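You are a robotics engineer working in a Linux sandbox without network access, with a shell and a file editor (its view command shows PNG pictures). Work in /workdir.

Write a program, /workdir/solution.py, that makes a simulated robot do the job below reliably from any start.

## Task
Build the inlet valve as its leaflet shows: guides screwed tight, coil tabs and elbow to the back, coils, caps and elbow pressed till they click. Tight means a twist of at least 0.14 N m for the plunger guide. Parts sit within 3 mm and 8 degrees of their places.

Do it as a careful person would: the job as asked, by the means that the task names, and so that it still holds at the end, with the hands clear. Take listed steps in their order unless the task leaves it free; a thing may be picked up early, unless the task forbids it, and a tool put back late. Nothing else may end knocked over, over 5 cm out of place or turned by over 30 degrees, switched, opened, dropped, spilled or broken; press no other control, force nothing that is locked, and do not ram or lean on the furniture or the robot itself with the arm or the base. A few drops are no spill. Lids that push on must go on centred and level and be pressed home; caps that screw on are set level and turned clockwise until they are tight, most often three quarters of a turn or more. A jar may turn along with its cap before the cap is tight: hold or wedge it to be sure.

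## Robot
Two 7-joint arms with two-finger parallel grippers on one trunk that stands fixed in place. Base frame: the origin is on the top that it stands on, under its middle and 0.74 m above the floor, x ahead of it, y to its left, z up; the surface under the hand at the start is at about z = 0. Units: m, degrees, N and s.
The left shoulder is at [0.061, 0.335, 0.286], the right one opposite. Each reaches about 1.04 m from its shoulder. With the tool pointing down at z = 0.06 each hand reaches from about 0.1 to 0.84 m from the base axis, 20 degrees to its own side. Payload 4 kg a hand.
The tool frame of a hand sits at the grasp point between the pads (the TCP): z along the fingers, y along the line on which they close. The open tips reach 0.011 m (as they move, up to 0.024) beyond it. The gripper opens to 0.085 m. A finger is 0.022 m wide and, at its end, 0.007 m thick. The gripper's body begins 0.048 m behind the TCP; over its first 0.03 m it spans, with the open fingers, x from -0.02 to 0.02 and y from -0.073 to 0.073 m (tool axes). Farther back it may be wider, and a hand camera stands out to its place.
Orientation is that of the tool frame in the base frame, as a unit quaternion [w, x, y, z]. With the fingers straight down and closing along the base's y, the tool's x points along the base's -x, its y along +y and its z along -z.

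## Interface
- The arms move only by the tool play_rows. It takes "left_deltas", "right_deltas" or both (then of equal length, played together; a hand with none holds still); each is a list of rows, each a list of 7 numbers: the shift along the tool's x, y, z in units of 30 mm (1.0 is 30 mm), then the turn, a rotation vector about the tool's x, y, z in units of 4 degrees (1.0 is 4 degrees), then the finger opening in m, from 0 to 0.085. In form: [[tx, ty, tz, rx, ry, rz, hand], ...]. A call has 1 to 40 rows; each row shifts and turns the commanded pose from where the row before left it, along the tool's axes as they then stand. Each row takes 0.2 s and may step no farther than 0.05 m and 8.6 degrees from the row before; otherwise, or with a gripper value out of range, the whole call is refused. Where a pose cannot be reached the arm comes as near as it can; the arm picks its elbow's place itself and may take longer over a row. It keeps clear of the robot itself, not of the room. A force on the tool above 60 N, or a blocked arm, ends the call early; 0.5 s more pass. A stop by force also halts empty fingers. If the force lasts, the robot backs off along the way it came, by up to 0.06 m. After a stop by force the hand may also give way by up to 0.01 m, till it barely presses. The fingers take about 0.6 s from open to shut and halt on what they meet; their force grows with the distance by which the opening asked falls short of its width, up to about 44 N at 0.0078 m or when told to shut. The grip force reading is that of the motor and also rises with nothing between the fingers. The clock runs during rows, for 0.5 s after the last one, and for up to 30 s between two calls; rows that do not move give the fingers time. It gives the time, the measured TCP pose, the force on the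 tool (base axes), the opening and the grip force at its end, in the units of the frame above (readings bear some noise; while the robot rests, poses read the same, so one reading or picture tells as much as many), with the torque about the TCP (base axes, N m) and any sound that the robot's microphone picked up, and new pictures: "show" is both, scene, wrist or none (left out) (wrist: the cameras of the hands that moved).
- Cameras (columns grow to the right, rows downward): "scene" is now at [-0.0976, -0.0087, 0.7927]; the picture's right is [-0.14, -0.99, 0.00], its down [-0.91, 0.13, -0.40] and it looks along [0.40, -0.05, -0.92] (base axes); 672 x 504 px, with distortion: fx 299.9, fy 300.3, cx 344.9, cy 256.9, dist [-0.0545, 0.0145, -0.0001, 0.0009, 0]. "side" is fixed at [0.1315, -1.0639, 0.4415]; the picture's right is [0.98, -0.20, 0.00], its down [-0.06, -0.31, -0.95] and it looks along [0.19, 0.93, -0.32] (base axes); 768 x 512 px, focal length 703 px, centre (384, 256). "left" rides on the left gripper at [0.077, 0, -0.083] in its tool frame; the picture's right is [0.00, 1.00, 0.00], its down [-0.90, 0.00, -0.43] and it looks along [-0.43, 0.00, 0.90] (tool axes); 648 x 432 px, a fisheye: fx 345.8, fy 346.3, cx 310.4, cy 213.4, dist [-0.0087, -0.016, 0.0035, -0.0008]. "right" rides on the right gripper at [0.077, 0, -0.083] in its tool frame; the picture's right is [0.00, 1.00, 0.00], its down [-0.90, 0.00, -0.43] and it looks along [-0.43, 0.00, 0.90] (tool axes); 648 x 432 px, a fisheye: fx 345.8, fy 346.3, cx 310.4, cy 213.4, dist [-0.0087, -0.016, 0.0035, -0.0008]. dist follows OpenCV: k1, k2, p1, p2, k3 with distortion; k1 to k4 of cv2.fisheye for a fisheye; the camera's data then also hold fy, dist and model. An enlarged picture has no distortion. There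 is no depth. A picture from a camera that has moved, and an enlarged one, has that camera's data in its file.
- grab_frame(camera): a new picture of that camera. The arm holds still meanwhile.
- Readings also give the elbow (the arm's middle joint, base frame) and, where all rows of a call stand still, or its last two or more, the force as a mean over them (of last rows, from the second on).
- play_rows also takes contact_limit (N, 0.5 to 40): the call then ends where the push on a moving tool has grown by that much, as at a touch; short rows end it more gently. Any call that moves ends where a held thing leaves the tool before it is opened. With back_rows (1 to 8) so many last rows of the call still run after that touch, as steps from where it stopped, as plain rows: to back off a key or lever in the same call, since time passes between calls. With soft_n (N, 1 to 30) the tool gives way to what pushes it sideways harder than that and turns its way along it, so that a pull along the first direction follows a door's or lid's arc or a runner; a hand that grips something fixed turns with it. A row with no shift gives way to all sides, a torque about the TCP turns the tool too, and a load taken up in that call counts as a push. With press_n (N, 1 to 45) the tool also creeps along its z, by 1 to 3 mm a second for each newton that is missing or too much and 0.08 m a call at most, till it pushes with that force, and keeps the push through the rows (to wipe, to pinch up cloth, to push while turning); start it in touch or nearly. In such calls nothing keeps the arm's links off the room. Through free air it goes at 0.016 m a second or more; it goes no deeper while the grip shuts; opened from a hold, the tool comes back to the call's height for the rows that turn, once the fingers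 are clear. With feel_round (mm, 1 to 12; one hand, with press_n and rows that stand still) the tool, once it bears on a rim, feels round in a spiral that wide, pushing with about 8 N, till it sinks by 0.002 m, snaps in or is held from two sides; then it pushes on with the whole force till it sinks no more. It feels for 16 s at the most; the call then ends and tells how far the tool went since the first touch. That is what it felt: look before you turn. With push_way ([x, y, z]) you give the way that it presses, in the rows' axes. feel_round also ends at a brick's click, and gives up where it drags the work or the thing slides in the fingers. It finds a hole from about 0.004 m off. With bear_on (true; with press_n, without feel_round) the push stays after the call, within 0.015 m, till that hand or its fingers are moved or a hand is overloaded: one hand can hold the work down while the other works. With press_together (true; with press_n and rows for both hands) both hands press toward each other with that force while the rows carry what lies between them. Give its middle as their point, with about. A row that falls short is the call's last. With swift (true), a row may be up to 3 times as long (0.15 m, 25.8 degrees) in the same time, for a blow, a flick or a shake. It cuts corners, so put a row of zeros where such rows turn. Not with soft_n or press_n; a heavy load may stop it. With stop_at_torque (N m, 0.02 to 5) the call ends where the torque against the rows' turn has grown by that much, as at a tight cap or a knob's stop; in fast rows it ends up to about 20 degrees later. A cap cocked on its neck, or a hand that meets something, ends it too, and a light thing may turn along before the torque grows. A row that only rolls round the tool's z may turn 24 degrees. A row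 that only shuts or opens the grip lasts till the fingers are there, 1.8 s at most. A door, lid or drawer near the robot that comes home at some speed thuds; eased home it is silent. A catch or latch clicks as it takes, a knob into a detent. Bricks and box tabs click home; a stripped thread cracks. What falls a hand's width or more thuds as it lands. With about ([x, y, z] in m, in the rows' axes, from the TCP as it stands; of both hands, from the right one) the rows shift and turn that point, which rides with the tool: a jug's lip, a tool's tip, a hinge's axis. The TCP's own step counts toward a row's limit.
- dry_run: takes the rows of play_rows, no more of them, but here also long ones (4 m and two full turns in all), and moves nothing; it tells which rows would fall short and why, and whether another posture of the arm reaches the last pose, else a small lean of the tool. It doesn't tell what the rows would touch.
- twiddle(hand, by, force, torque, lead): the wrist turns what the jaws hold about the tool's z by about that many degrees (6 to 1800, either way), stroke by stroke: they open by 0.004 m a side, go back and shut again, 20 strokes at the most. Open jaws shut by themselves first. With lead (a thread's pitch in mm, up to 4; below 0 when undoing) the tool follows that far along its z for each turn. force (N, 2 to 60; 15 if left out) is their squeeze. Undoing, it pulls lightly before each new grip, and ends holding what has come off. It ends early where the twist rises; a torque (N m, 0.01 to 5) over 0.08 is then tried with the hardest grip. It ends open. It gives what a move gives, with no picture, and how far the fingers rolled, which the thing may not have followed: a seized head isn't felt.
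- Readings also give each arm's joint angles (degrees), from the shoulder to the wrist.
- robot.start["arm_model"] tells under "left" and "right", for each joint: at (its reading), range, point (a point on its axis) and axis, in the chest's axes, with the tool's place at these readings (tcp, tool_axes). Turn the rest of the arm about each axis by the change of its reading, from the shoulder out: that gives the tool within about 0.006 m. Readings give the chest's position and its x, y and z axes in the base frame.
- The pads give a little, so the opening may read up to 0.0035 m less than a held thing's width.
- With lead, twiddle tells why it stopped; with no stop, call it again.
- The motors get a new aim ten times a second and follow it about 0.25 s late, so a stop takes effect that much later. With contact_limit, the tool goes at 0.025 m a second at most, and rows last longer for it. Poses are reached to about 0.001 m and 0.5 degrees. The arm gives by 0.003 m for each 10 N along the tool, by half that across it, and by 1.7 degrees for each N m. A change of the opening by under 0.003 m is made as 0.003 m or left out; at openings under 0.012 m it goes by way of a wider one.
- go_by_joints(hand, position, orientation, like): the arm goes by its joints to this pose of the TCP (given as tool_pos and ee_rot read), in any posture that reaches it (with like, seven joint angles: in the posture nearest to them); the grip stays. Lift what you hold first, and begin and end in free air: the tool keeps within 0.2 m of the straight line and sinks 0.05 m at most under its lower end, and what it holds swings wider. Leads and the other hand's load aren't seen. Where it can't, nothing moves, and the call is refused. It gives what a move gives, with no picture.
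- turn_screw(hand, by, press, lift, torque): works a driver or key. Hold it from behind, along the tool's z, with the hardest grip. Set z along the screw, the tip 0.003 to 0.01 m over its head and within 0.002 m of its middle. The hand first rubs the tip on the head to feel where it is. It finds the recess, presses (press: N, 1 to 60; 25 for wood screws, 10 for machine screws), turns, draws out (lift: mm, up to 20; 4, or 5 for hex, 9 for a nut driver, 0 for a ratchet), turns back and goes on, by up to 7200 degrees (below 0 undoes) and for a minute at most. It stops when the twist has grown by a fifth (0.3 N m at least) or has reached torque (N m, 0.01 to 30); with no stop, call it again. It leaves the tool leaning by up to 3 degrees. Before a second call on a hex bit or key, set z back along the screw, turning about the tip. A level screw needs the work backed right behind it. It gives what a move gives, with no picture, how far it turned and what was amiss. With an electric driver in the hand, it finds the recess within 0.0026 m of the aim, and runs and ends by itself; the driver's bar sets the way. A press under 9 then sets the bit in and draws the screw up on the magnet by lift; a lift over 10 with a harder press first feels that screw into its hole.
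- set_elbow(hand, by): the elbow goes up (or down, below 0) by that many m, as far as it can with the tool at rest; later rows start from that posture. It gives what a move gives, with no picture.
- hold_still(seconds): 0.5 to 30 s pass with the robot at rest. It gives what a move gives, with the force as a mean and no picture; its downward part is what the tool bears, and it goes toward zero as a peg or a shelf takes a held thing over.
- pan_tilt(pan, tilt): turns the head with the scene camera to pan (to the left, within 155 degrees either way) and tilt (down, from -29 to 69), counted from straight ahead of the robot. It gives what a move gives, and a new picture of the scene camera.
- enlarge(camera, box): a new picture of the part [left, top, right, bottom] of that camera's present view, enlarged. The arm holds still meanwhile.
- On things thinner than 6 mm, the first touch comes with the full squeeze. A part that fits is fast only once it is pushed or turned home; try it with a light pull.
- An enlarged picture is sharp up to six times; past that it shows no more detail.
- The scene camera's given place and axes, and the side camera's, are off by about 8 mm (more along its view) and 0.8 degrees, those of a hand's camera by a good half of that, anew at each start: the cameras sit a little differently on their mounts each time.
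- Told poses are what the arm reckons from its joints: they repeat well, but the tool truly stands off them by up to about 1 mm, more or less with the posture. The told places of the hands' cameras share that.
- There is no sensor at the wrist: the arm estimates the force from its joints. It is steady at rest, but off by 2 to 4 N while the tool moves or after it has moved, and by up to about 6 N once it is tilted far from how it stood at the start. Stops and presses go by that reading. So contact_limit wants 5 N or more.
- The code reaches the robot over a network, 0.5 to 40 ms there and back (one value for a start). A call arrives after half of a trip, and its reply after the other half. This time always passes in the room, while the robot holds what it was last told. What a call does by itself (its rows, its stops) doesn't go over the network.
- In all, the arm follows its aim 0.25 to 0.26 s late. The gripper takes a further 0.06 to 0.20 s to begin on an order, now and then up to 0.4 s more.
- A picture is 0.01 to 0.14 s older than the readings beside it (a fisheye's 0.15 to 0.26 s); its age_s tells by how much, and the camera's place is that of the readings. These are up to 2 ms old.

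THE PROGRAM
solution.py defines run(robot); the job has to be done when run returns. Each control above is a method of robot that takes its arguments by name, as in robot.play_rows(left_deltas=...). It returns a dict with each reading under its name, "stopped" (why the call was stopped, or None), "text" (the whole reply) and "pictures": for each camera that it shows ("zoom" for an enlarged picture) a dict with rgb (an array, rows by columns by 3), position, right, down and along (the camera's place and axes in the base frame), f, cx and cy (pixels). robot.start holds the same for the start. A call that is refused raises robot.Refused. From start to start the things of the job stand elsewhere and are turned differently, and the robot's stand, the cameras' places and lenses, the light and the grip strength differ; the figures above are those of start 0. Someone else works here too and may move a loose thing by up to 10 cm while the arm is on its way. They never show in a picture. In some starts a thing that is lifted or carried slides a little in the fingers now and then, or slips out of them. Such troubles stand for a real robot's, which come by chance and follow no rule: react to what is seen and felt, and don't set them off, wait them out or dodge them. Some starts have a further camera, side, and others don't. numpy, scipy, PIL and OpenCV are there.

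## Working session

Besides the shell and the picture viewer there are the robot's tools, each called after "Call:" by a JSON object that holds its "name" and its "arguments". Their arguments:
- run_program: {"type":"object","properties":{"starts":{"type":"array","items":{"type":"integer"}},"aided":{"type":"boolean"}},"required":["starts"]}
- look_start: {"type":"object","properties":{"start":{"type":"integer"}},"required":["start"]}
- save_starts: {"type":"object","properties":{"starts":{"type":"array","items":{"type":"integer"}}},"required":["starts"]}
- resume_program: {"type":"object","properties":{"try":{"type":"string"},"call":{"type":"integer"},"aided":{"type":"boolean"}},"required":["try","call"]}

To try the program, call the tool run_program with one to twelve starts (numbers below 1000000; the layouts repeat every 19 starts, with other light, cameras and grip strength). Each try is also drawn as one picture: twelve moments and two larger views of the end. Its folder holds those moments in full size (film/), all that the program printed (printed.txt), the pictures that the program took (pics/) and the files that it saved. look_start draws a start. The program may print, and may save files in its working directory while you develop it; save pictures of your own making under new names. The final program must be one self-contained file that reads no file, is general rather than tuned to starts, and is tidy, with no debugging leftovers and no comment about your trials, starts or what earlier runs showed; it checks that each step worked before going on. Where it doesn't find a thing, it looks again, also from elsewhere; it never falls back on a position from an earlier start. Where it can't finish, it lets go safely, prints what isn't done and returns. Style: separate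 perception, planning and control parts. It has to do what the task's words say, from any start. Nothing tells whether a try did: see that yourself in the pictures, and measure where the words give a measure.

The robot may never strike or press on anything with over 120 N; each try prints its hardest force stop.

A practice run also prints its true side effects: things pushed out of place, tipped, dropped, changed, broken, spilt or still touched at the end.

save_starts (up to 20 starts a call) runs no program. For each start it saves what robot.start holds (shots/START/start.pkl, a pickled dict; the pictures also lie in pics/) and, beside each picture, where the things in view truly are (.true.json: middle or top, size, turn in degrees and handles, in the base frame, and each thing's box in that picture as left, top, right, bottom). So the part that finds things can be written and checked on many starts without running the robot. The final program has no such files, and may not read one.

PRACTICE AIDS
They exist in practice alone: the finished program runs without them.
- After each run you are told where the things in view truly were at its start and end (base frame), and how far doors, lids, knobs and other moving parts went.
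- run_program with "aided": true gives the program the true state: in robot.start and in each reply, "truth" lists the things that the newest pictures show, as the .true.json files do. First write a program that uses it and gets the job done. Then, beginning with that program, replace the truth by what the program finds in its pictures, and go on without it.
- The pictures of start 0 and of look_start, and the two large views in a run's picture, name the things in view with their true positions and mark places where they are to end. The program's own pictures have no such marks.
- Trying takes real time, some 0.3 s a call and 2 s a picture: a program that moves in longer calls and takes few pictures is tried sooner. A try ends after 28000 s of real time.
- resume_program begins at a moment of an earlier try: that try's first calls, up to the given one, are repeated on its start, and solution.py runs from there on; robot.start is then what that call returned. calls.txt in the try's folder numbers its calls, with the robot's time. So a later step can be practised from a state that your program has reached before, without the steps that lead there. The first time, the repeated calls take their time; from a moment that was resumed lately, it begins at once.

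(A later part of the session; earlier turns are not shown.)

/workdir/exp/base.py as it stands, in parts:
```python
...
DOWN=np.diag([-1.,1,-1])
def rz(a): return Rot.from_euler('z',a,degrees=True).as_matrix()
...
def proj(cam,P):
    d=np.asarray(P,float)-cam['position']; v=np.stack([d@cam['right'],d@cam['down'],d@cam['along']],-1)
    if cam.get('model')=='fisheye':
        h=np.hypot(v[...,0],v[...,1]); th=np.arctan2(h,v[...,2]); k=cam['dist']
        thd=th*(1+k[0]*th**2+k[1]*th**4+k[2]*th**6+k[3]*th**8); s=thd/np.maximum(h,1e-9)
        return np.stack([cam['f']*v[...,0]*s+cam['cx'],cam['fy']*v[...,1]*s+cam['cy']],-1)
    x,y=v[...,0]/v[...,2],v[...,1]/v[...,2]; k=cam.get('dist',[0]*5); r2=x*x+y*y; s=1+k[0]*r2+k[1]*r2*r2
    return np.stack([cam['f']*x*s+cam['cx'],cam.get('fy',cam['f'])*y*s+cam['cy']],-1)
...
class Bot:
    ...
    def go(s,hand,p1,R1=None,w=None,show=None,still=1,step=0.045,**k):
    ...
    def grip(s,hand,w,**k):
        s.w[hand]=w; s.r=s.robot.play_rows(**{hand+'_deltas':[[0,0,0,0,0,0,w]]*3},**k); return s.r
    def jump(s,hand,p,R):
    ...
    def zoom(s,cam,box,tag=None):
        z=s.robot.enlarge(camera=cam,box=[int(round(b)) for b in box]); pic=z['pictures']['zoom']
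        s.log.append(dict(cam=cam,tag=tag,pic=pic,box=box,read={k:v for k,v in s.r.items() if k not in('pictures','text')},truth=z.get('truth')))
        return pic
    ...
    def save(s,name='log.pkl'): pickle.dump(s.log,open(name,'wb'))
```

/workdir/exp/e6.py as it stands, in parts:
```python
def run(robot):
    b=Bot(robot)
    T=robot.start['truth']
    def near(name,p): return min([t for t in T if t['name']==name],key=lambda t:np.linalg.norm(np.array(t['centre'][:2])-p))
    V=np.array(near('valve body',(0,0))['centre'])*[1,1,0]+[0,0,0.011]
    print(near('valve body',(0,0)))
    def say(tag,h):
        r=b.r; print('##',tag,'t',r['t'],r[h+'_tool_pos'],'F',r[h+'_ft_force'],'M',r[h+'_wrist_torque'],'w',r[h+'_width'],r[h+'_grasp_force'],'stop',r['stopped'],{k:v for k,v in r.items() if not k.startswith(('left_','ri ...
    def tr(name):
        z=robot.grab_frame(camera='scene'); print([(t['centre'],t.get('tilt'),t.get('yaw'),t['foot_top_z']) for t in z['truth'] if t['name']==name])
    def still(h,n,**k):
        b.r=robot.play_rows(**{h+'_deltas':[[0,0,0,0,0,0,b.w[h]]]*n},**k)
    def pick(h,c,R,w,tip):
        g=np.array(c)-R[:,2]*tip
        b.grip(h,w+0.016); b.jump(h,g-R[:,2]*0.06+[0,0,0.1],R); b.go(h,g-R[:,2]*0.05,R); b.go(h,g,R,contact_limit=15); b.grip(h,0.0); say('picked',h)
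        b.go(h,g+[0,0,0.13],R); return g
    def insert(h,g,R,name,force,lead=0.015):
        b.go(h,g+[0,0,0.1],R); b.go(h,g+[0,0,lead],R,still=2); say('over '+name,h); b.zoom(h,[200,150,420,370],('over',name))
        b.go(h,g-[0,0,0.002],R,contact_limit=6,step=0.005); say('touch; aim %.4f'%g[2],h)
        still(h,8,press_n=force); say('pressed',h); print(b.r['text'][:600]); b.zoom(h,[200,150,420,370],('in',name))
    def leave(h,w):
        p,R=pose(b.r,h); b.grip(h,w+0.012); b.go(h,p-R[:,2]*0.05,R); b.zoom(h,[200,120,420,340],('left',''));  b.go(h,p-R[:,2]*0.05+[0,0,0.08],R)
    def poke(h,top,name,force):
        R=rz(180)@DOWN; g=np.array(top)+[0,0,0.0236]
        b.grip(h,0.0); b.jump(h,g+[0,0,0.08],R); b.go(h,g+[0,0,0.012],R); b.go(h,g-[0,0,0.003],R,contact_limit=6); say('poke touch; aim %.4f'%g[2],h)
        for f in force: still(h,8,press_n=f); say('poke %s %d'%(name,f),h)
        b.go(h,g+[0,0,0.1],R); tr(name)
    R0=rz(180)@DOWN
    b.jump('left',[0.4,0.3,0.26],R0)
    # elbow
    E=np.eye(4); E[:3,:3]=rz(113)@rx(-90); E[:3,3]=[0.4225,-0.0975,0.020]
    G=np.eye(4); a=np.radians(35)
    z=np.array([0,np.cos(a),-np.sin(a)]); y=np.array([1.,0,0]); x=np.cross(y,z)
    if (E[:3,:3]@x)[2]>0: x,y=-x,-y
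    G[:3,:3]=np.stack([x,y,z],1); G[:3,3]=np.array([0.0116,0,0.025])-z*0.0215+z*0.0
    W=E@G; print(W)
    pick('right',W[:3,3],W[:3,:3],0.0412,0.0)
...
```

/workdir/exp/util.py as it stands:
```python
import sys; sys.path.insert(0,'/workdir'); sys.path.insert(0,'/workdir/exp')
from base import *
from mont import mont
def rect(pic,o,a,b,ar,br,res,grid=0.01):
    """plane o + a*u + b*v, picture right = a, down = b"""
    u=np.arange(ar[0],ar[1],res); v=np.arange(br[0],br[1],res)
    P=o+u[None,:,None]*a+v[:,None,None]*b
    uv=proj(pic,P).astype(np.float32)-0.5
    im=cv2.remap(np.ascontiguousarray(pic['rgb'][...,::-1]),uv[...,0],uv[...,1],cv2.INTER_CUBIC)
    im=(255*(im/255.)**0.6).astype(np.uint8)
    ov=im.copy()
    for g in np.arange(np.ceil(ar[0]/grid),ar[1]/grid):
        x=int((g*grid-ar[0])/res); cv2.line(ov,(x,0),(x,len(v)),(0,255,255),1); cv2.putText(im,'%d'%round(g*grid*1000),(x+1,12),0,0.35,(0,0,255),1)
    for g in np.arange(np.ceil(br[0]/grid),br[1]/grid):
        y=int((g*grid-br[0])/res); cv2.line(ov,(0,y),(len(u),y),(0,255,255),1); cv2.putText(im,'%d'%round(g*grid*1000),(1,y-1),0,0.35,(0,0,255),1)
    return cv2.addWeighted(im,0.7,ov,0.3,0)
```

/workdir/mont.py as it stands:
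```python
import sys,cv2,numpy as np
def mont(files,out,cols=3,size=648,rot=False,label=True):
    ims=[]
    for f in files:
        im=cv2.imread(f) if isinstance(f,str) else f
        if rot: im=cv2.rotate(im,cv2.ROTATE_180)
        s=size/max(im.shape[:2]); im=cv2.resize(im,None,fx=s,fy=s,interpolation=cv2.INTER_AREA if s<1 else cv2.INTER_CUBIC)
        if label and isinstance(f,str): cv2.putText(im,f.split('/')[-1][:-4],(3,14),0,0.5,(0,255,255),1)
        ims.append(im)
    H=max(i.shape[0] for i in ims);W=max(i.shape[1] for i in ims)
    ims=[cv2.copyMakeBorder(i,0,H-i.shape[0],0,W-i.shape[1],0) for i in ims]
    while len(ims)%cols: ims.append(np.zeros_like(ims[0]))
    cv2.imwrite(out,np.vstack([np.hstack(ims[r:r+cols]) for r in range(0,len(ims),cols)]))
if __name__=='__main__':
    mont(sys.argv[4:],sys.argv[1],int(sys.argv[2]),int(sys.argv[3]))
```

```bash
cd /workdir && grep -v '^left_\|^right_\|^t:' runs/008_start0/printed.txt | sed 's/{"[a-z]* joints allow.*//' | cut -c1-330; python3 - <<'E'
import pickle,cv2,numpy as np
from mont import mont
L=pickle.load(open('runs/008_start0/log.pkl','rb'))
print([(i,l['tag']) for i,l in enumerate(L)])
mont([l['pic']['rgb'][...,::-1].copy() for l in L],'pics/a.png',4,400)
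E
```

```text
{'name': 'valve body', 'centre': [0.271, -0.08, 0.034], 'size': [0.144, 0.132, 0.046], 'yaw': -90.0, 'tilt': 0, 'foot_top_z': [0.011, 0.057]}
[[-0.754  -0.3907  0.528   0.3836]
 [-0.3201  0.9205  0.2241 -0.1014]
 [-0.5736  0.     -0.8192  0.0376]
 [ 0.      0.      0.      1.    ]]
NOJUMP right [ 0.3519 -0.1149  0.1868]
## picked t 17.0 [0.3733, -0.135, 0.1066] F [0.6, 0.9, -1.5] M [0.1, 0.09, -0.43] w 0.0 32.6 stop None 
[([0.404, -0.092, 0.02], 90, 104.0, [0.011, 0.029])]
## elbow touch; aim 0.0733 t 28.5 [0.3315, -0.0972, 0.074] F [-1.4, 1.5, -1.1] M [0.1, -0.25, -0.62] w 0.0 32.8 stop None 
[([0.404, -0.092, 0.02], 90, 104.0, [0.011, 0.029])]
[([0.404, -0.092, 0.02], 90, 104.0, [0.011, 0.029])]
## poke touch; aim 0.0936 t 43.2 [0.3185, -0.0794, 0.0911] F [-1.2, -0.2, -0.8] M [0.08, -0.22, -0.11] w 0.0 33.5 stop None 
## poke outlet elbow 15 t 45.3 [0.3191, -0.0792, 0.071] F [-1.9, -1.4, 15.0] M [0.03, 0.19, -0.01] w 0.0 33.3 stop None 
## poke outlet elbow 30 t 47.5 [0.3191, -0.0792, 0.071] F [-4.3, -3.6, 29.4] M [-0.07, 0.34, -0.04] w 0.0 33.2 stop None 
## poke outlet elbow 45 t 49.6 [0.3192, -0.0791, 0.071] F [-7.8, -6.6, 45.0] M [-0.22, -0.2, 0.01] w 0.0 33.4 stop None 
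[([0.404, -0.092, 0.02], 90, 104.0, [0.011, 0.029])]
## picked t 61.6 [0.3619, -0.3747, 0.0409] F [-0.4, -1.1, 0.3] M [0.1, -0.17, -0.08] w 0.014 43.9 stop None 
## over diaphragm t 66.4 [0.2869, -0.114, 0.0976] F [-0.9, 0.6, 0.5] M [-0.07, -0.37, -0.25] w 0.014 43.9 stop None 
STOP stopped in row 5 (right hand): the force on the tool changed by as much as was asked; the commanded pose now lies on the row's line, as far along as the tool got
## touch; aim 0.0820 t 67.9 [0.2874, -0.1136, 0.0851] F [-1.8, -0.1, 0.4] M [0.04, -0.43, -0.13] w 0.014 44.1 stop stopped in row 5 (right hand): the force on the tool changed by as much as was asked; the commanded pose now lies on the row's line, as far along as the tool got 
## pressed t 70.0 [0.2873, -0.1139, 0.0813] F [-2.3, -1.5, 10.1] M [0.19, -0.31, -0.15] w 0.014 43.8 stop None 
[([0.273, 0.237, 0.019], 0, -95.0, [0.011, 0.026]), ([0.288, -0.114, 0.059], 0, 82.0, [0.051, 0.066])]
## picked t 86.0 [0.3296, 0.2662, 0.0569] F [-2.5, 0.5, 11.4] M [-0.07, -0.31, 0.08] w 0.0081 43.9 stop None 
## over plunger t 91.1 [0.2865, -0.1135, 0.1165] F [-1.1, 0.5, 0.1] M [-0.19, -0.28, 0.04] w 0.0081 44.4 stop None 
STOP stopped in row 5 (left hand): the force on the tool changed by as much as was asked; the commanded pose now lies on the row's line, as far along as the tool got
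## touch; aim 0.1010 t 92.7 [0.2867, -0.1146, 0.1051] F [-1.1, 0.3, 1.3] M [0.0, -0.24, -0.06] w 0.0081 43.5 stop stopped in row 5 (left hand): the force on the tool changed by as much as was asked; the commanded pose now lies on the row's line, as far along as the tool got 
## pressed t 94.8 [0.2868, -0.1148, 0.1051] F [-2.0, 2.8, 10.1] M [0.09, -0.21, -0.06] w 0.0081 43.7 stop None 
[([0.16, -0.281, 0.015], 0, 48.0, [0.0, 0.03]), ([0.287, -0.114, 0.073], 0, -125.0, [0.058, 0.088])]
[[ 0.3069 -0.9272 -0.2149  0.2642]
 [-0.7595 -0.3746  0.5318 -0.2477]
 [-0.5736  0.     -0.8192  0.0389]
 [ 0.      0.      0.      1.    ]]
## picked t 111.8 [0.2644, -0.2474, 0.0398] F [-0.6, 0.0, -1.6] M [0.32, -0.26, -0.19] w 0.0127 43.8 stop None 
refused right [ 0.437 -0.26   0.179] [-30.  46.   6. 118. 116. -83. -13.] it found no way there; nothing moved
refused right [ 0.437 -0.26   0.179] [-52.  50. -25. 117. -53.  64. 155.] it found no way there; nothing moved
refused right [ 0.437 -0.26   0.179] [-13.  50.  31. 118. 111. -99.  -6.] it found no way there; nothing moved
refused right [ 0.437 -0.26   0.179] [-62.  56. -42. 116. -42.  54. 144.] it found no way there; nothing moved
NOJUMP right [ 0.4365 -0.2597  0.1795]
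## guide down; aim 0.0595 t 119.6 [0.4364, -0.2597, 0.0571] F [1.2, 1.6, -0.7] M [0.23, 0.14, -0.19] w 0.0127 43.4 stop None 
[([0.119, 0.158, 0.014], 106, 165.0, [-0.016, 0.043]), ([0.44, -0.239, 0.04], 0, -87.0, [0.011, 0.069])]
[(0, ('inhand', 'elbow')), (1, ('over', 'elbow')), (2, ('left', '')), (3, ('over', 'diaphragm')), (4, ('in', 'diaphragm')), (5, ('left', '')), (6, ('over', 'plunger')), (7, ('in', 'plunger')), (8, ('left', '')), (9, ('inhand', 'guide')), (10, ('left', '')), (11, ('stand', 'guide'))]
```

View /workdir/pics/a.png

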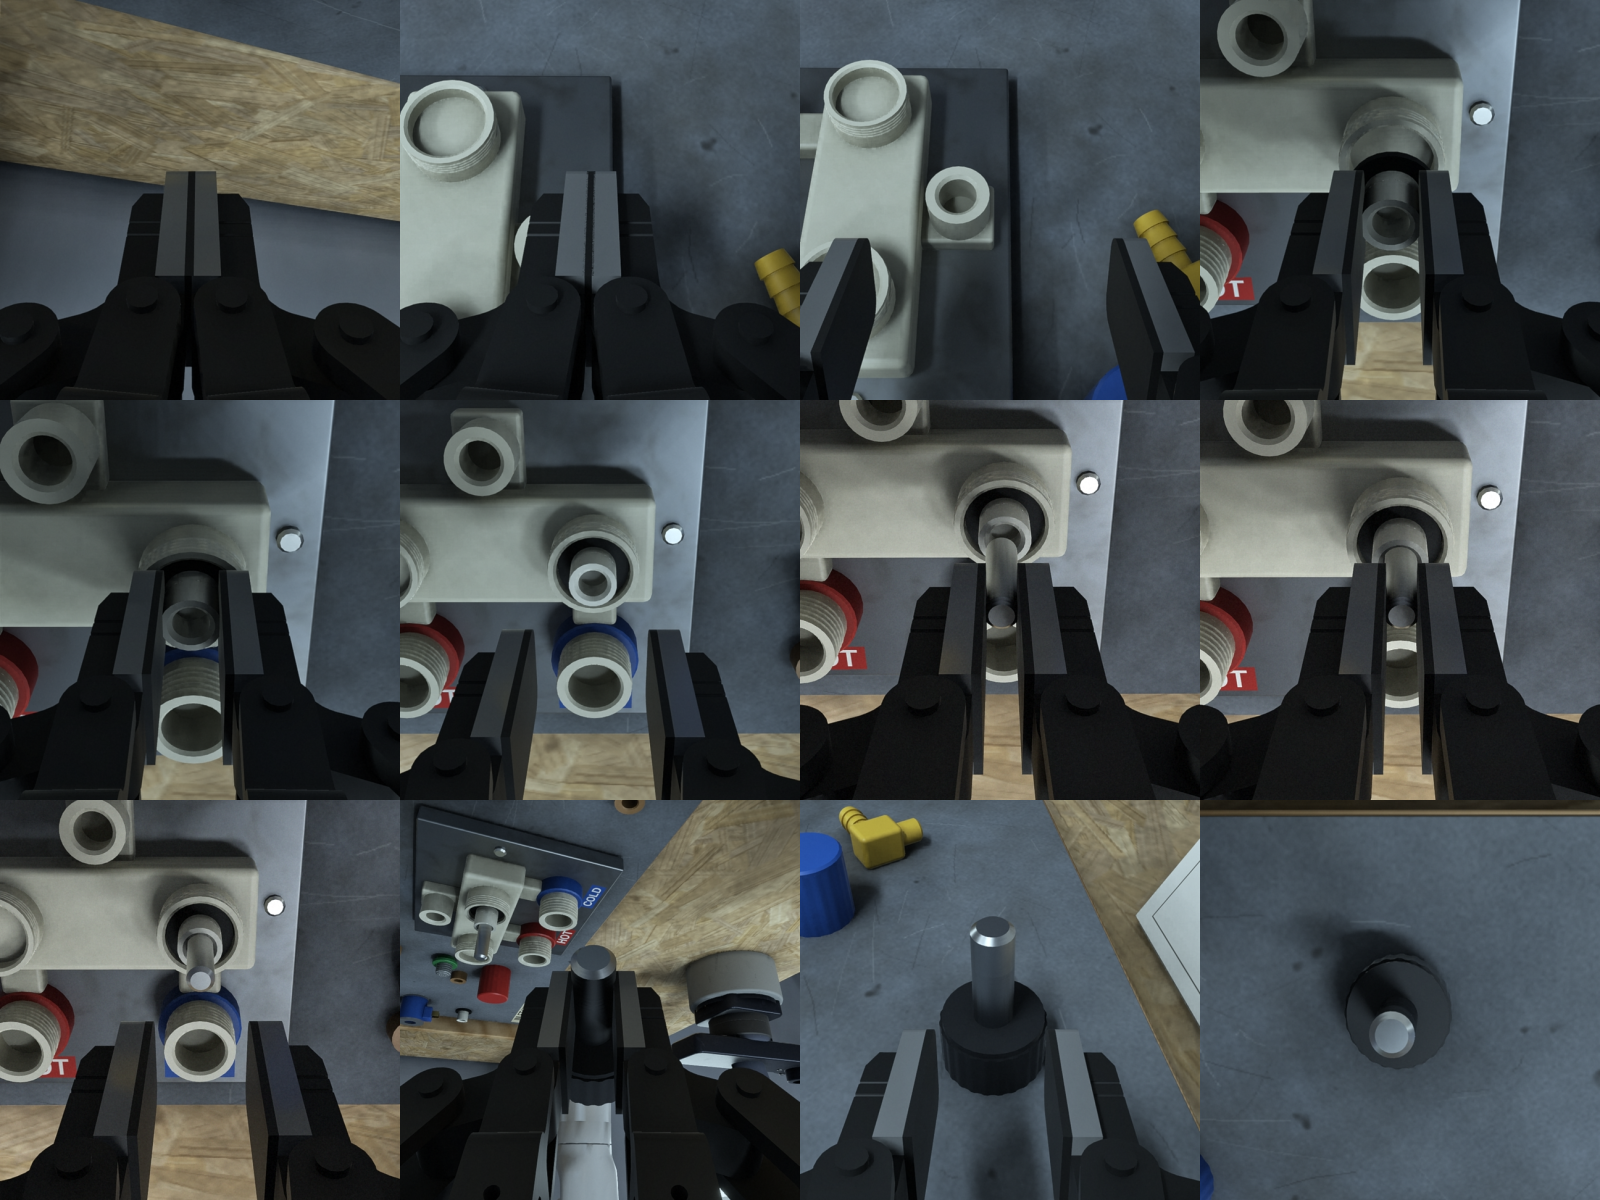

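```bash
cd /workdir && cat runs/008_start0/calls.txt | sed -n 40,60p | cut -c1-260; ls runs/008_start0 runs/008_start0/film; python3 - <<'E'
import sys; sys.path.insert(0,'exp')
from util import *
import json
st=pickle.load(open('shots/0/start.pkl','rb'))
ims=[]
for cam in ('left','scene'):
    pic=st['pictures'][cam]; u=proj(pic,[0.329,0.266,0.026]).astype(int); im=pic['rgb'][...,::-1]
    ims.append(cv2.resize(im[max(0,u[1]-30):u[1]+30,max(0,u[0]-30):u[0]+30].copy(),(500,500),interpolation=cv2.INTER_CUBIC))
mont(ims,'pics/a.png',2,500)
E
```

```text
40 72.0 s play_rows
41 73.1 s play_rows
42 73.2 s enlarge
43 74.3 s play_rows
44 74.3 s grab_frame
45 77.2 s go_by_joints
46 78.9 s play_rows
47 80.4 s go_by_joints
48 81.7 s play_rows
49 84.4 s play_rows
50 86.0 s play_rows
51 87.3 s play_rows
52 89.8 s play_rows
53 91.1 s play_rows
54 91.1 s enlarge
55 92.7 s play_rows
56 94.8 s play_rows
57 94.8 s enlarge
58 96.8 s play_rows
59 97.9 s play_rows
60 97.9 s enlarge
runs/008_start0:
calls.txt
film
film.png
log.pkl
pics
printed.txt
solution.py

runs/008_start0/film:
00_0s.png
01_15s.png
02_27s.png
03_41s.png
04_51s.png
05_63s.png
06_74s.png
07_86s.png
08_97s.png
09_113s.png
10_123s.png
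11_131s.png
```

View /workdir/pics/a.png

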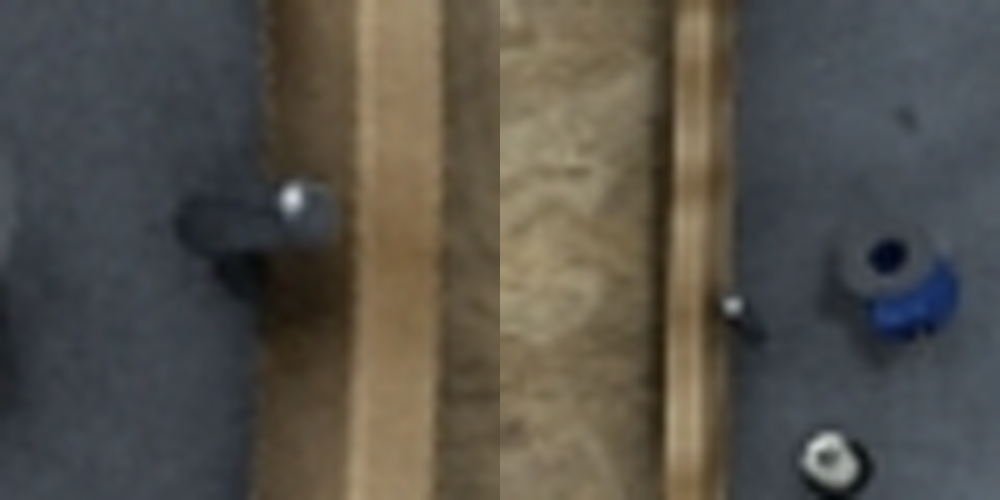

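```bash
cd /workdir && python3 - <<'E'
s=open('exp/e6.py').read()
head=s[:s.index("    R0=rz(180)@DOWN\n    b.jump('left'")]
head=head.replace("T=robot.start['truth']","T=robot.grab_frame(camera='scene')['truth']").replace("b=Bot(robot)","robot.start=dict(robot.hold_still(seconds=0.5),**{k:ST[k] for k in('arm_model','pictures')}); b=Bot(robot)")
head=head.replace("V=np.array(near('valve body',(0,0))['centre'])*[1,1,0]+[0,0,0.011]","V=np.array([0.271,-0.08,0.011])").replace("    print(near('valve body',(0,0)))\n","")
open('exp/rhead.py','w').write("ST=pickle.load(open('/workdir/shots/0/start.pkl','rb'))\n"+head)
E
cat > exp/e7.py <<'E'
    R0=rz(180)@DOWN; h='right'
    seat=V+[0.016,-0.034,0]; inlet=V+[-0.032,-0.034,0]
    pick(h,[0.44,-0.239,0.011+0.038],R0,0.013,0.024)
    g=seat+[0,0,0.036+0.038+0.024]
    b.go(h,g+[0,0,0.08],R0); b.go(h,g+[0,0,0.05],R0); b.zoom(h,[200,100,420,320],('over','guide')); tr('plunger guide')
    b.go(h,g+[0,0,0.015],R0); b.zoom(h,[200,100,420,320],('over','guide'))
    b.go(h,g-[0,0,0.002],R0,contact_limit=6,step=0.005); say('touch; aim %.4f'%g[2],h); tr('plunger guide')
    still(h,6,press_n=6); say('pressed',h)
    for i in range(3):
        b.r=robot.play_rows(right_deltas=[[0,0,0,0,0,3,0]]*5,press_n=6,stop_at_torque=0.2); say('turn %d'%i,h); tr('plunger guide')
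    for i in range(3):
        b.r=robot.twiddle(hand=h,by=180,force=20,torque=0.2,lead=1.5); say('twiddle',h); print(b.r['text'][-500:]); tr('plunger guide')
    b.zoom(h,[200,100,420,320],('in','guide'))
    b.save()
E
cat exp/base.py exp/rhead.py exp/e7.py > solution.py; tail -3 runs/008_start0/calls.txt
```

```text
77 123.4 s grab_frame
78 131.2 s go_by_joints
79 131.3 s enlarge
```

Call:
{"name": "resume_program", "arguments": {"try": "runs/008_start0", "call": 83, "aided": true}}

```text
refused: call: 1 to 79 in that try
```

Call:
{"name": "resume_program", "arguments": {"try": "runs/008_start0", "call": 78, "aided": true}}

```text
start 0: the program ran to its end; ended at 226 s after 30 calls; force stops 0; side effects: none; picture: runs/009_start0/film.png
truly, at the start (base frame, m): valve diaphragm middle [0.273, 0.237, 0.019], turned -95.0 degrees; steel plunger middle [0.16, -0.281, 0.015], turned 48.0 degrees; filter screen middle [0.308, 0.066, 0.021], turned -56.0 degrees; valve diaphragm middle [0.362, -0.375, 0.019], turned 84.0 degrees; steel plunger middle [0.329, 0.266, 0.026], turned -127.0 degrees; filter screen middle [0.308, -0.409, 0.021], turned -177.0 degrees; plunger guide middle [0.119, 0.158, 0.014], turned 165.0 degrees; red coil middle [0.22, -0.393, 0.027], turned 109.0 degrees; red dust cap middle [0.254, 0.081, 0.028], turned 127.0 degrees; plunger guide middle [0.261, -0.227, 0.025], turned -69.0 degrees; blue coil middle [0.328, 0.209, 0.027], turned 95.0 degrees; blue dust cap middle [0.374, -0.148, 0.028], turned -80.0 degrees; outlet elbow middle [0.404, -0.092, 0.02], turned 104.0 degrees; valve leaflet middle [0.62, -0.374, 0.133], turned -89.0 degrees; valve job board middle [0.341, -0.08, 0.017], turned -90.0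 degrees; valve body middle [0.271, -0.08, 0.034], turned -90.0 degrees
truly, at the end (base frame, m): valve diaphragm middle [0.273, 0.237, 0.019], turned -95.0 degrees; steel plunger middle [0.16, -0.281, 0.015], turned 48.0 degrees; filter screen middle [0.308, 0.066, 0.021], turned -56.0 degrees; valve diaphragm middle [0.287, -0.114, 0.059], turned 82.0 degrees; steel plunger middle [0.287, -0.115, 0.073], turned -125.0 degrees; filter screen middle [0.308, -0.409, 0.021], turned -177.0 degrees; plunger guide middle [0.119, 0.158, 0.014], turned 165.0 degrees; red coil middle [0.22, -0.393, 0.027], turned 109.0 degrees; red dust cap middle [0.254, 0.081, 0.028], turned 127.0 degrees; plunger guide middle [0.287, -0.114, 0.08], turned -86.0 degrees; blue coil middle [0.328, 0.209, 0.027], turned 95.0 degrees; blue dust cap middle [0.374, -0.148, 0.028], turned -80.0 degrees; outlet elbow middle [0.404, -0.092, 0.02], turned 104.0 degrees; valve body middle [0.271, -0.08, 0.034], turned -90.0 degrees; valve job board middle [0.341, -0.08, 0.017], turned -90.0 degrees; valve leaflet middle [0.62, -0.374, 0.133], turned -89.0 degrees
.1, -1.4, 5.4] M [0.23, 0.03, -0.16] w 0.0133 43.9 stop None {"right joints allow a turn about the tool's z of": [30.0, -360.0]}
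[([0.119, 0.158, 0.014], 106, 165.0, [-0.016, 0.043]), ([0.287, -0.114, 0.082], 0, 93.0, [0.053, 0.111])]
## twiddle t 179.3 [0.2869, -0.1141, 0.1143] F [0.4, 1.1, -0.2] M [-0.11, -0.09, -0.3] w 0.02 0.1 stop None {'fingers rolled': 180.0, 'strokes': 3}
ool_pos: [0.2869, -0.1141, 0.1143]
right_ee_rot: [-0.002, 0.0, 1.0, 0.004]
right_ft_force: [0.4, 1.1, -0.2]
right_mean force: [0.16, 1.08, -0.24]
right_wrist_torque: [-0.11, -0.09, -0.3]
right_width: 0.02
right_grasp_force: 0.1
right_joint angles: [95.2, 36.0, 75.4, 128.6, -47.0, 51.9, -169.5]
right_elbow: [0.047, -0.0778, 0.6221]
chest position: [-0.0001, 0.0001, 0.2858]
chest axes: [[1.0, 0.0, 0.0], [0.0, 1.0, 0.0], [0.0, 0.0, 1.0]]
head pan, tilt: [-7.9, 66.5]
fingers rolled: 180.0
strokes: 3
[([0.119, 0.158, 0.014], 106, 165.0, [-0.016, 0.043]), ([0.287, -0.114, 0.081], 0, -87.0, [0.052, 0.11])]
## twiddle t 202.7 [0.2873, -0.1141, 0.1128] F [0.6, 0.1, -0.7] M [0.0, -0.09, -0.13] w 0.02 0.1 stop None {'fingers rolled': 180.0, 'strokes': 3}
ol_pos: [0.2873, -0.1141, 0.1128]
right_ee_rot: [0.001, -0.001, 1.0, 0.005]
right_ft_force: [0.6, 0.1, -0.7]
right_mean force: [0.6, 0.08, -0.73]
right_wrist_torque: [0.0, -0.09, -0.13]
right_width: 0.02
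right_grasp_force: 0.1
right_joint angles: [94.9, 35.6, 74.8, 129.0, -47.1, 50.9, -169.5]
right_elbow: [0.0481, -0.0801, 0.6238]
chest position: [-0.0001, 0.0001, 0.2858]
chest axes: [[1.0, 0.0, 0.0], [0.0, 1.0, 0.0], [0.0, 0.0, 1.0]]
head pan, tilt: [-7.9, 66.5]
fingers rolled: 180.0
strokes: 3
[([0.119, 0.158, 0.014], 106, 165.0, [-0.016, 0.043]), ([0.287, -0.114, 0.08], 0, 94.0, [0.051, 0.109])]
## twiddle t 226.4 [0.2878, -0.1143, 0.1118] F [-0.2, -0.8, -1.5] M [0.11, -0.14, -0.13] w 0.02 0.1 stop None {'fingers rolled': 180.0, 'strokes': 3}
l_pos: [0.2878, -0.1143, 0.1118]
right_ee_rot: [0.002, 0.0, 1.0, 0.006]
right_ft_force: [-0.2, -0.8, -1.5]
right_mean force: [-0.25, -0.66, -1.38]
right_wrist_torque: [0.11, -0.14, -0.13]
right_width: 0.02
right_grasp_force: 0.1
right_joint angles: [94.7, 35.5, 74.3, 129.2, -47.4, 50.3, -169.4]
right_elbow: [0.0489, -0.081, 0.625]
chest position: [-0.0001, 0.0001, 0.2858]
chest axes: [[1.0, 0.0, 0.0], [0.0, 1.0, 0.0], [0.0, 0.0, 1.0]]
head pan, tilt: [-7.9, 66.5]
fingers rolled: 180.0
strokes: 3
[([0.119, 0.158, 0.014], 106, 165.0, [-0.016, 0.043]), ([0.287, -0.114, 0.08], 0, -86.0, [0.051, 0.109])]
```

```bash
cd /workdir && cat > pr.sh <<'E'
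grep -v '^left_\|^right_\|^t:\|^chest\|^head\|^[a-z_]*pos:' runs/$1*/printed.txt | sed 's/"[a-z]* joints allow[^]]*\]//; s/the force on the tool changed by as much as was asked; the commanded pose now lies on the row.s line, as far along as the tool got/CONTACT/g' | cut -c1-${2:-300}
E
cat > lm.py <<'E'
import pickle,sys,glob
from mont import mont
L=pickle.load(open(glob.glob('runs/%s*/log.pkl'%sys.argv[1])[0],'rb'))
print([(i,l['tag']) for i,l in enumerate(L)])
mont([l['pic']['rgb'][...,::-1].copy() for l in L],'pics/a.png',int(sys.argv[2]),int(sys.argv[3]))
E
sh pr.sh 009 | head -20; python3 lm.py 009 3 450
```

```text
## picked t 139.1 [0.4403, -0.2388, 0.0735] F [-1.8, -0.4, 1.2] M [0.23, -0.3, -0.34] w 0.0133 43.7 stop None {}
[([0.119, 0.158, 0.014], 106, 165.0, [-0.016, 0.043]), ([0.286, -0.114, 0.126], 0, -87.0, [0.097, 0.155])]
STOP stopped in row 4 (right hand): CONTACT
## touch; aim 0.1090 t 145.4 [0.2875, -0.1139, 0.1157] F [0.1, -0.3, -0.1] M [0.16, -0.13, -0.22] w 0.0133 43.8 stop stopped in row 4 (right hand): CONTACT {, 'stopped in row 4 (right hand)': "CONTACT"}
[([0.119, 0.158, 0.014], 106, 165.0, [-0.016, 0.043]), ([0.287, -0.114, 0.083], 0, -87.0, [0.054, 0.112])]
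## pressed t 147.1 [0.2875, -0.1139, 0.1157] F [-1.2, -1.3, 7.8] M [0.1, -0.08, -0.21] w 0.0133 43.9 stop None {}
## turn 0 t 150.4 [0.2875, -0.1141, 0.1155] F [-1.6, 0.3, 6.2] M [0.12, -0.36, -0.21] w 0.0133 44.2 stop None {}
[([0.119, 0.158, 0.014], 106, 165.0, [-0.016, 0.043]), ([0.287, -0.114, 0.082], 0, -147.0, [0.053, 0.111])]
## turn 1 t 153.2 [0.2872, -0.1142, 0.1152] F [-1.1, 0.1, 4.8] M [0.04, -0.08, -0.14] w 0.0133 43.4 stop None {}
[([0.119, 0.158, 0.014], 106, 165.0, [-0.016, 0.043]), ([0.287, -0.114, 0.082], 0, 153.0, [0.053, 0.111])]
## turn 2 t 155.3 [0.2869, -0.114, 0.1151] F [-2.1, -1.4, 5.4] M [0.23, 0.03, -0.16] w 0.0133 43.9 stop None {}
[([0.119, 0.158, 0.014], 106, 165.0, [-0.016, 0.043]), ([0.287, -0.114, 0.082], 0, 93.0, [0.053, 0.111])]
## twiddle t 179.3 [0.2869, -0.1141, 0.1143] F [0.4, 1.1, -0.2] M [-0.11, -0.09, -0.3] w 0.02 0.1 stop None {'fingers rolled': 180.0, 'strokes': 3}
fingers rolled: 180.0
strokes: 3
[([0.119, 0.158, 0.014], 106, 165.0, [-0.016, 0.043]), ([0.287, -0.114, 0.081], 0, -87.0, [0.052, 0.11])]
## twiddle t 202.7 [0.2873, -0.1141, 0.1128] F [0.6, 0.1, -0.7] M [0.0, -0.09, -0.13] w 0.02 0.1 stop None {'fingers rolled': 180.0, 'strokes': 3}
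fingers rolled: 180.0
strokes: 3
[([0.119, 0.158, 0.014], 106, 165.0, [-0.016, 0.043]), ([0.287, -0.114, 0.08], 0, 94.0, [0.051, 0.109])]
[(0, ('over', 'guide')), (1, ('over', 'guide')), (2, ('in', 'guide'))]
```

View /workdir/pics/a.png

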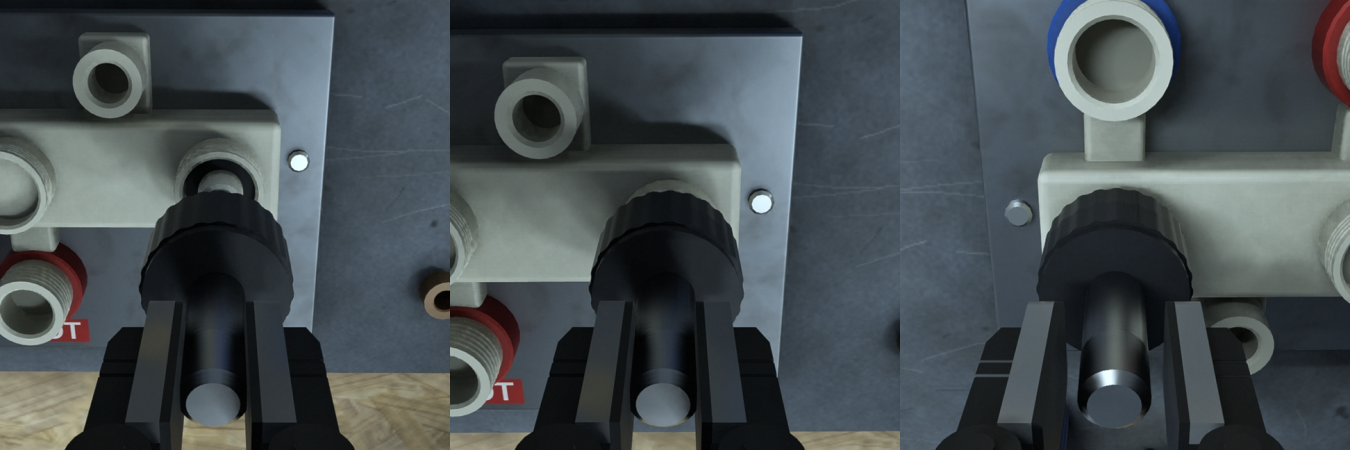

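```bash
cd /workdir && tail -4 runs/009_start0/calls.txt; cat > exp/e7.py <<'E'
    R0=rz(180)@DOWN; h='right'
    b.w[h]=0.02
    for k in range(6):
        b.r=robot.play_rows(right_deltas=[[0,0,0,0,0,-6,0.02]]*10); say('back',h)
        b.grip(h,0.0); say('grip',h)
        for i in range(4):
            b.r=robot.play_rows(right_deltas=[[0,0,1.5*12/360/30,0,0,3,0]]*5,stop_at_torque=0.1); say('turn %d'%i,h)
            if b.r['stopped']: break
        tr('plunger guide')
        if b.r['stopped']: break
        b.grip(h,0.02)
    for i in range(12):
        b.r=robot.play_rows(right_deltas=[[0,0,0,0,0,0.5,0]]+[[0,0,0,0,0,0,0]]*2); say('creep %d'%i,h);  tr('plunger guide')
    b.save()
E
cat exp/base.py exp/rhead.py exp/e7.py > solution.py
```

```text
105 202.7 s grab_frame
106 226.4 s twiddle
107 226.4 s grab_frame
108 226.4 s enlarge
```

Call:
{"name": "resume_program", "arguments": {"try": "runs/009_start0", "call": 106, "aided": true}}

```text
start 0: the program ran to its end; ended at 229 s after 30 calls; force stops 0; side effects: valve guide is still touched; picture: runs/010_start0/film.png
truly, at the start (base frame, m): valve diaphragm middle [0.273, 0.237, 0.019], turned -95.0 degrees; steel plunger middle [0.16, -0.281, 0.015], turned 48.0 degrees; filter screen middle [0.308, 0.066, 0.021], turned -56.0 degrees; valve diaphragm middle [0.362, -0.375, 0.019], turned 84.0 degrees; steel plunger middle [0.329, 0.266, 0.026], turned -127.0 degrees; filter screen middle [0.308, -0.409, 0.021], turned -177.0 degrees; plunger guide middle [0.119, 0.158, 0.014], turned 165.0 degrees; red coil middle [0.22, -0.393, 0.027], turned 109.0 degrees; red dust cap middle [0.254, 0.081, 0.028], turned 127.0 degrees; plunger guide middle [0.261, -0.227, 0.025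], turned -69.0 degrees; blue coil middle [0.328, 0.209, 0.027], turned 95.0 degrees; blue dust cap middle [0.374, -0.148, 0.028], turned -80.0 degrees; outlet elbow middle [0.404, -0.092, 0.02], turned 104.0 degrees; valve leaflet middle [0.62, -0.374, 0.133], turned -89.0 degrees; valve job board middle [0.341, -0.08, 0.017], turned -90.0 degrees; valve body middle [0.271, -0.08, 0.034], turned -90.0 degrees
truly, at the end (base frame, m): valve diaphragm middle [0.273, 0.237, 0.019], turned -95.0 degrees; steel plunger middle [0.16, -0.281, 0.015], turned 48.0 degrees; filter screen middle [0.308, 0.066, 0.021], turned -56.0 degrees; valve diaphragm middle [0.287, -0.115, 0.059], turned 82.0 degrees; steel plunger middle [0.287, -0.115, 0.073], turned -125.0 degrees; filter screen middle [0.308, -0.409, 0.021], turned -177.0 degrees; plunger guide middle [0.119, 0.158, 0.014], turned 165.0 degrees; red coil middle [0.22, -0.393, 0.027], turned 109.0 degrees; red dust cap middle [0.254, 0.081, 0.028], turned 127.0 degrees; plunger guide middle [0.287, -0.114, 0.08], turned -89.0 degrees; blue coil middle [0.328, 0.209, 0.027], turned 95.0 degrees; blue dust cap middle [0.374, -0.148, 0.028], turned -80.0 degrees; outlet elbow middle [0.404, -0.092, 0.02], turned 104.0 degrees; valve body middle [0.271, -0.08, 0.034], turned -90.0 degrees; valve job board middle [0.341, -0.08, 0.017], turned -90.0 degrees; valve leaflet middle [0.62, -0.374, 0.133], turned -89.0 degrees
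6, -0.08] w 0.0133 43.5 stop None {"right joints allow a turn about the tool's z of": [290.0, -230.0]}
[([0.119, 0.158, 0.014], 106, 165.0, [-0.016, 0.043]), ([0.287, -0.114, 0.08], 0, -73.0, [0.051, 0.109])]
## creep 4 t 221.1 [0.2872, -0.1148, 0.1139] F [-0.5, 1.1, -0.8] M [0.02, -0.03, -0.37] w 0.0133 43.7 stop None {"right joints allow a turn about the tool's z of": [280.0, -230.0]}
[([0.119, 0.158, 0.014], 106, 165.0, [-0.016, 0.043]), ([0.287, -0.114, 0.08], 0, -75.0, [0.051, 0.109])]
## creep 5 t 222.2 [0.2871, -0.1148, 0.1139] F [-0.4, 0.9, -1.4] M [-0.25, -0.25, -0.14] w 0.0133 44.5 stop None {"right joints allow a turn about the tool's z of": [280.0, -240.0]}
[([0.119, 0.158, 0.014], 106, 165.0, [-0.016, 0.043]), ([0.287, -0.114, 0.08], 0, -77.0, [0.051, 0.109])]
## creep 6 t 223.4 [0.2871, -0.1148, 0.1138] F [-1.5, 0.5, 0.0] M [0.11, -0.4, 0.01] w 0.0133 43.4 stop None {"right joints allow a turn about the tool's z of": [280.0, -240.0]}
[([0.119, 0.158, 0.014], 106, 165.0, [-0.016, 0.043]), ([0.287, -0.114, 0.08], 0, -79.0, [0.051, 0.109])]
## creep 7 t 224.5 [0.2871, -0.1148, 0.1138] F [-1.5, 0.2, -0.7] M [0.08, -0.28, -0.04] w 0.0133 43.7 stop None {"right joints allow a turn about the tool's z of": [280.0, -240.0]}
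[([0.119, 0.158, 0.014], 106, 165.0, [-0.016, 0.043]), ([0.287, -0.114, 0.08], 0, -81.0, [0.051, 0.109])]
## creep 8 t 225.7 [0.287, -0.1148, 0.1138] F [-1.3, -0.4, -0.8] M [0.12, -0.3, -0.13] w 0.0133 44.1 stop None {"right joints allow a turn about the tool's z of": [280.0, -240.0]}
[([0.119, 0.158, 0.014], 106, 165.0, [-0.016, 0.043]), ([0.287, -0.114, 0.08], 0, -83.0, [0.051, 0.109])]
## creep 9 t 226.8 [0.287, -0.1148, 0.1138] F [-0.6, 0.4, -0.7] M [0.02, -0.36, -0.18] w 0.0133 43.6 stop None {"right joints allow a turn about the tool's z of": [270.0, -240.0]}
[([0.119, 0.158, 0.014], 106, 165.0, [-0.016, 0.043]), ([0.287, -0.114, 0.08], 0, -85.0, [0.051, 0.109])]
## creep 10 t 227.9 [0.2869, -0.1148, 0.1138] F [-0.2, 0.3, -0.9] M [0.09, -0.14, -0.16] w 0.0133 43.2 stop None {"right joints allow a turn about the tool's z of": [270.0, -250.0]}
[([0.119, 0.158, 0.014], 106, 165.0, [-0.016, 0.043]), ([0.287, -0.114, 0.08], 0, -87.0, [0.051, 0.109])]
## creep 11 t 229.1 [0.287, -0.1148, 0.1138] F [0.6, 1.3, -0.6] M [-0.26, 0.1, -0.09] w 0.0133 43.1 stop None {"right joints allow a turn about the tool's z of": [270.0, -250.0]}
[([0.119, 0.158, 0.014], 106, 165.0, [-0.016, 0.043]), ([0.287, -0.114, 0.08], 0, -89.0, [0.051, 0.109])]
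```

```bash
cd /workdir && sh pr.sh 010 | sed 's/\[(\[0.119, 0.158, 0.014\], 106, 165.0, \[-0.016, 0.043\]),//'
```

```text
## back t 212.4 [0.2878, -0.1142, 0.1146] F [-1.3, -0.2, 1.0] M [0.1, -0.24, -0.23] w 0.02 0.0 stop None {}
## grip t 214.3 [0.2873, -0.1147, 0.1145] F [0.2, -0.6, -0.6] M [0.05, -0.16, -0.31] w 0.0133 44.0 stop None {}
## turn 0 t 215.3 [0.2873, -0.1147, 0.1139] F [0.3, 0.7, -1.1] M [-0.12, 0.09, -0.13] w 0.0133 44.2 stop stopped in row 3 (right hand): the torque grew by the amount asked; the commanded pose is now the measured one {, 'stopped in row 3 (right hand)': 'the torque grew by the amount asked; the comman
 ([0.287, -0.114, 0.08], 0, -65.0, [0.051, 0.109])]
## creep 0 t 216.4 [0.2873, -0.1147, 0.1139] F [-0.8, 0.9, -1.1] M [-0.17, -0.1, -0.04] w 0.0133 44.0 stop None {}
 ([0.287, -0.114, 0.08], 0, -67.0, [0.051, 0.109])]
## creep 1 t 217.6 [0.2873, -0.1148, 0.1139] F [-0.9, -0.5, -2.1] M [0.28, -0.22, -0.07] w 0.0133 43.8 stop None {}
 ([0.287, -0.114, 0.08], 0, -69.0, [0.051, 0.109])]
## creep 2 t 218.7 [0.2872, -0.1148, 0.1139] F [-0.6, -0.2, -1.8] M [0.17, -0.33, -0.19] w 0.0133 43.8 stop None {}
 ([0.287, -0.114, 0.08], 0, -71.0, [0.051, 0.109])]
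## creep 3 t 219.9 [0.2872, -0.1148, 0.1139] F [-0.5, 0.8, -1.7] M [-0.04, -0.26, -0.08] w 0.0133 43.5 stop None {}
 ([0.287, -0.114, 0.08], 0, -73.0, [0.051, 0.109])]
## creep 4 t 221.1 [0.2872, -0.1148, 0.1139] F [-0.5, 1.1, -0.8] M [0.02, -0.03, -0.37] w 0.0133 43.7 stop None {}
 ([0.287, -0.114, 0.08], 0, -75.0, [0.051, 0.109])]
## creep 5 t 222.2 [0.2871, -0.1148, 0.1139] F [-0.4, 0.9, -1.4] M [-0.25, -0.25, -0.14] w 0.0133 44.5 stop None {}
 ([0.287, -0.114, 0.08], 0, -77.0, [0.051, 0.109])]
## creep 6 t 223.4 [0.2871, -0.1148, 0.1138] F [-1.5, 0.5, 0.0] M [0.11, -0.4, 0.01] w 0.0133 43.4 stop None {}
 ([0.287, -0.114, 0.08], 0, -79.0, [0.051, 0.109])]
## creep 7 t 224.5 [0.2871, -0.1148, 0.1138] F [-1.5, 0.2, -0.7] M [0.08, -0.28, -0.04] w 0.0133 43.7 stop None {}
 ([0.287, -0.114, 0.08], 0, -81.0, [0.051, 0.109])]
## creep 8 t 225.7 [0.287, -0.1148, 0.1138] F [-1.3, -0.4, -0.8] M [0.12, -0.3, -0.13] w 0.0133 44.1 stop None {}
 ([0.287, -0.114, 0.08], 0, -83.0, [0.051, 0.109])]
## creep 9 t 226.8 [0.287, -0.1148, 0.1138] F [-0.6, 0.4, -0.7] M [0.02, -0.36, -0.18] w 0.0133 43.6 stop None {}
 ([0.287, -0.114, 0.08], 0, -85.0, [0.051, 0.109])]
## creep 10 t 227.9 [0.2869, -0.1148, 0.1138] F [-0.2, 0.3, -0.9] M [0.09, -0.14, -0.16] w 0.0133 43.2 stop None {}
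 ([0.287, -0.114, 0.08], 0, -87.0, [0.051, 0.109])]
## creep 11 t 229.1 [0.287, -0.1148, 0.1138] F [0.6, 1.3, -0.6] M [-0.26, 0.1, -0.09] w 0.0133 43.1 stop None {}
 ([0.287, -0.114, 0.08], 0, -89.0, [0.051, 0.109])]
```

```bash
cd /workdir && sed -n 104,112p runs/010_start0/calls.txt; cat > exp/e7.py <<'E'
    R0=rz(180)@DOWN; h='right'
    b.w[h]=0.02
    def yaw():
        t=[t for t in robot.grab_frame(camera='scene')['truth'] if t['name']=='plunger guide' and t['centre'][2]>0.05][0]; return t['yaw'],t['foot_top_z'][0]
    def mz(n=12):
        m=[robot.hold_still(seconds=0.5)['right_wrist_torque'][2] for i in range(n)]; return '%.3f+-%.3f'%(np.mean(m),np.std(m))
    print(robot.hold_still(seconds=2)['text'])
    stuck=0
    for k in range(6):
        b.r=robot.play_rows(right_deltas=[[0,0,0,0,0,-6,0.02]]*10); print('open',mz())
        b.grip(h,0.0); y0=yaw()[0]
        for i in range(8):
            b.r=robot.play_rows(right_deltas=[[0,0,1.5*10/360/30,0,0,2.5,0]]*3); y,z=yaw()
            d=(y0-y+180)%360-180; y0=y
            print(k,i,'turned',d,z,b.r['right_ee_rot'],mz(8) if d<27 or i==0 else '',[l for l in b.r['text'].split('\n') if 'sound' in l or 'heard' in l])
            stuck+=d<10
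            if stuck>3: break
        b.grip(h,0.02); print('opened',mz(),yaw())
        if stuck>3: break
E
cat exp/base.py exp/rhead.py exp/e7.py > solution.py
```

```text
104 189.9 s twiddle
105 189.9 s grab_frame
106 207.9 s twiddle
107 208.9 s hold_still
108 208.9 s grab_frame
109 212.4 s play_rows
110 214.3 s play_rows
111 215.3 s play_rows
112 215.3 s grab_frame
```

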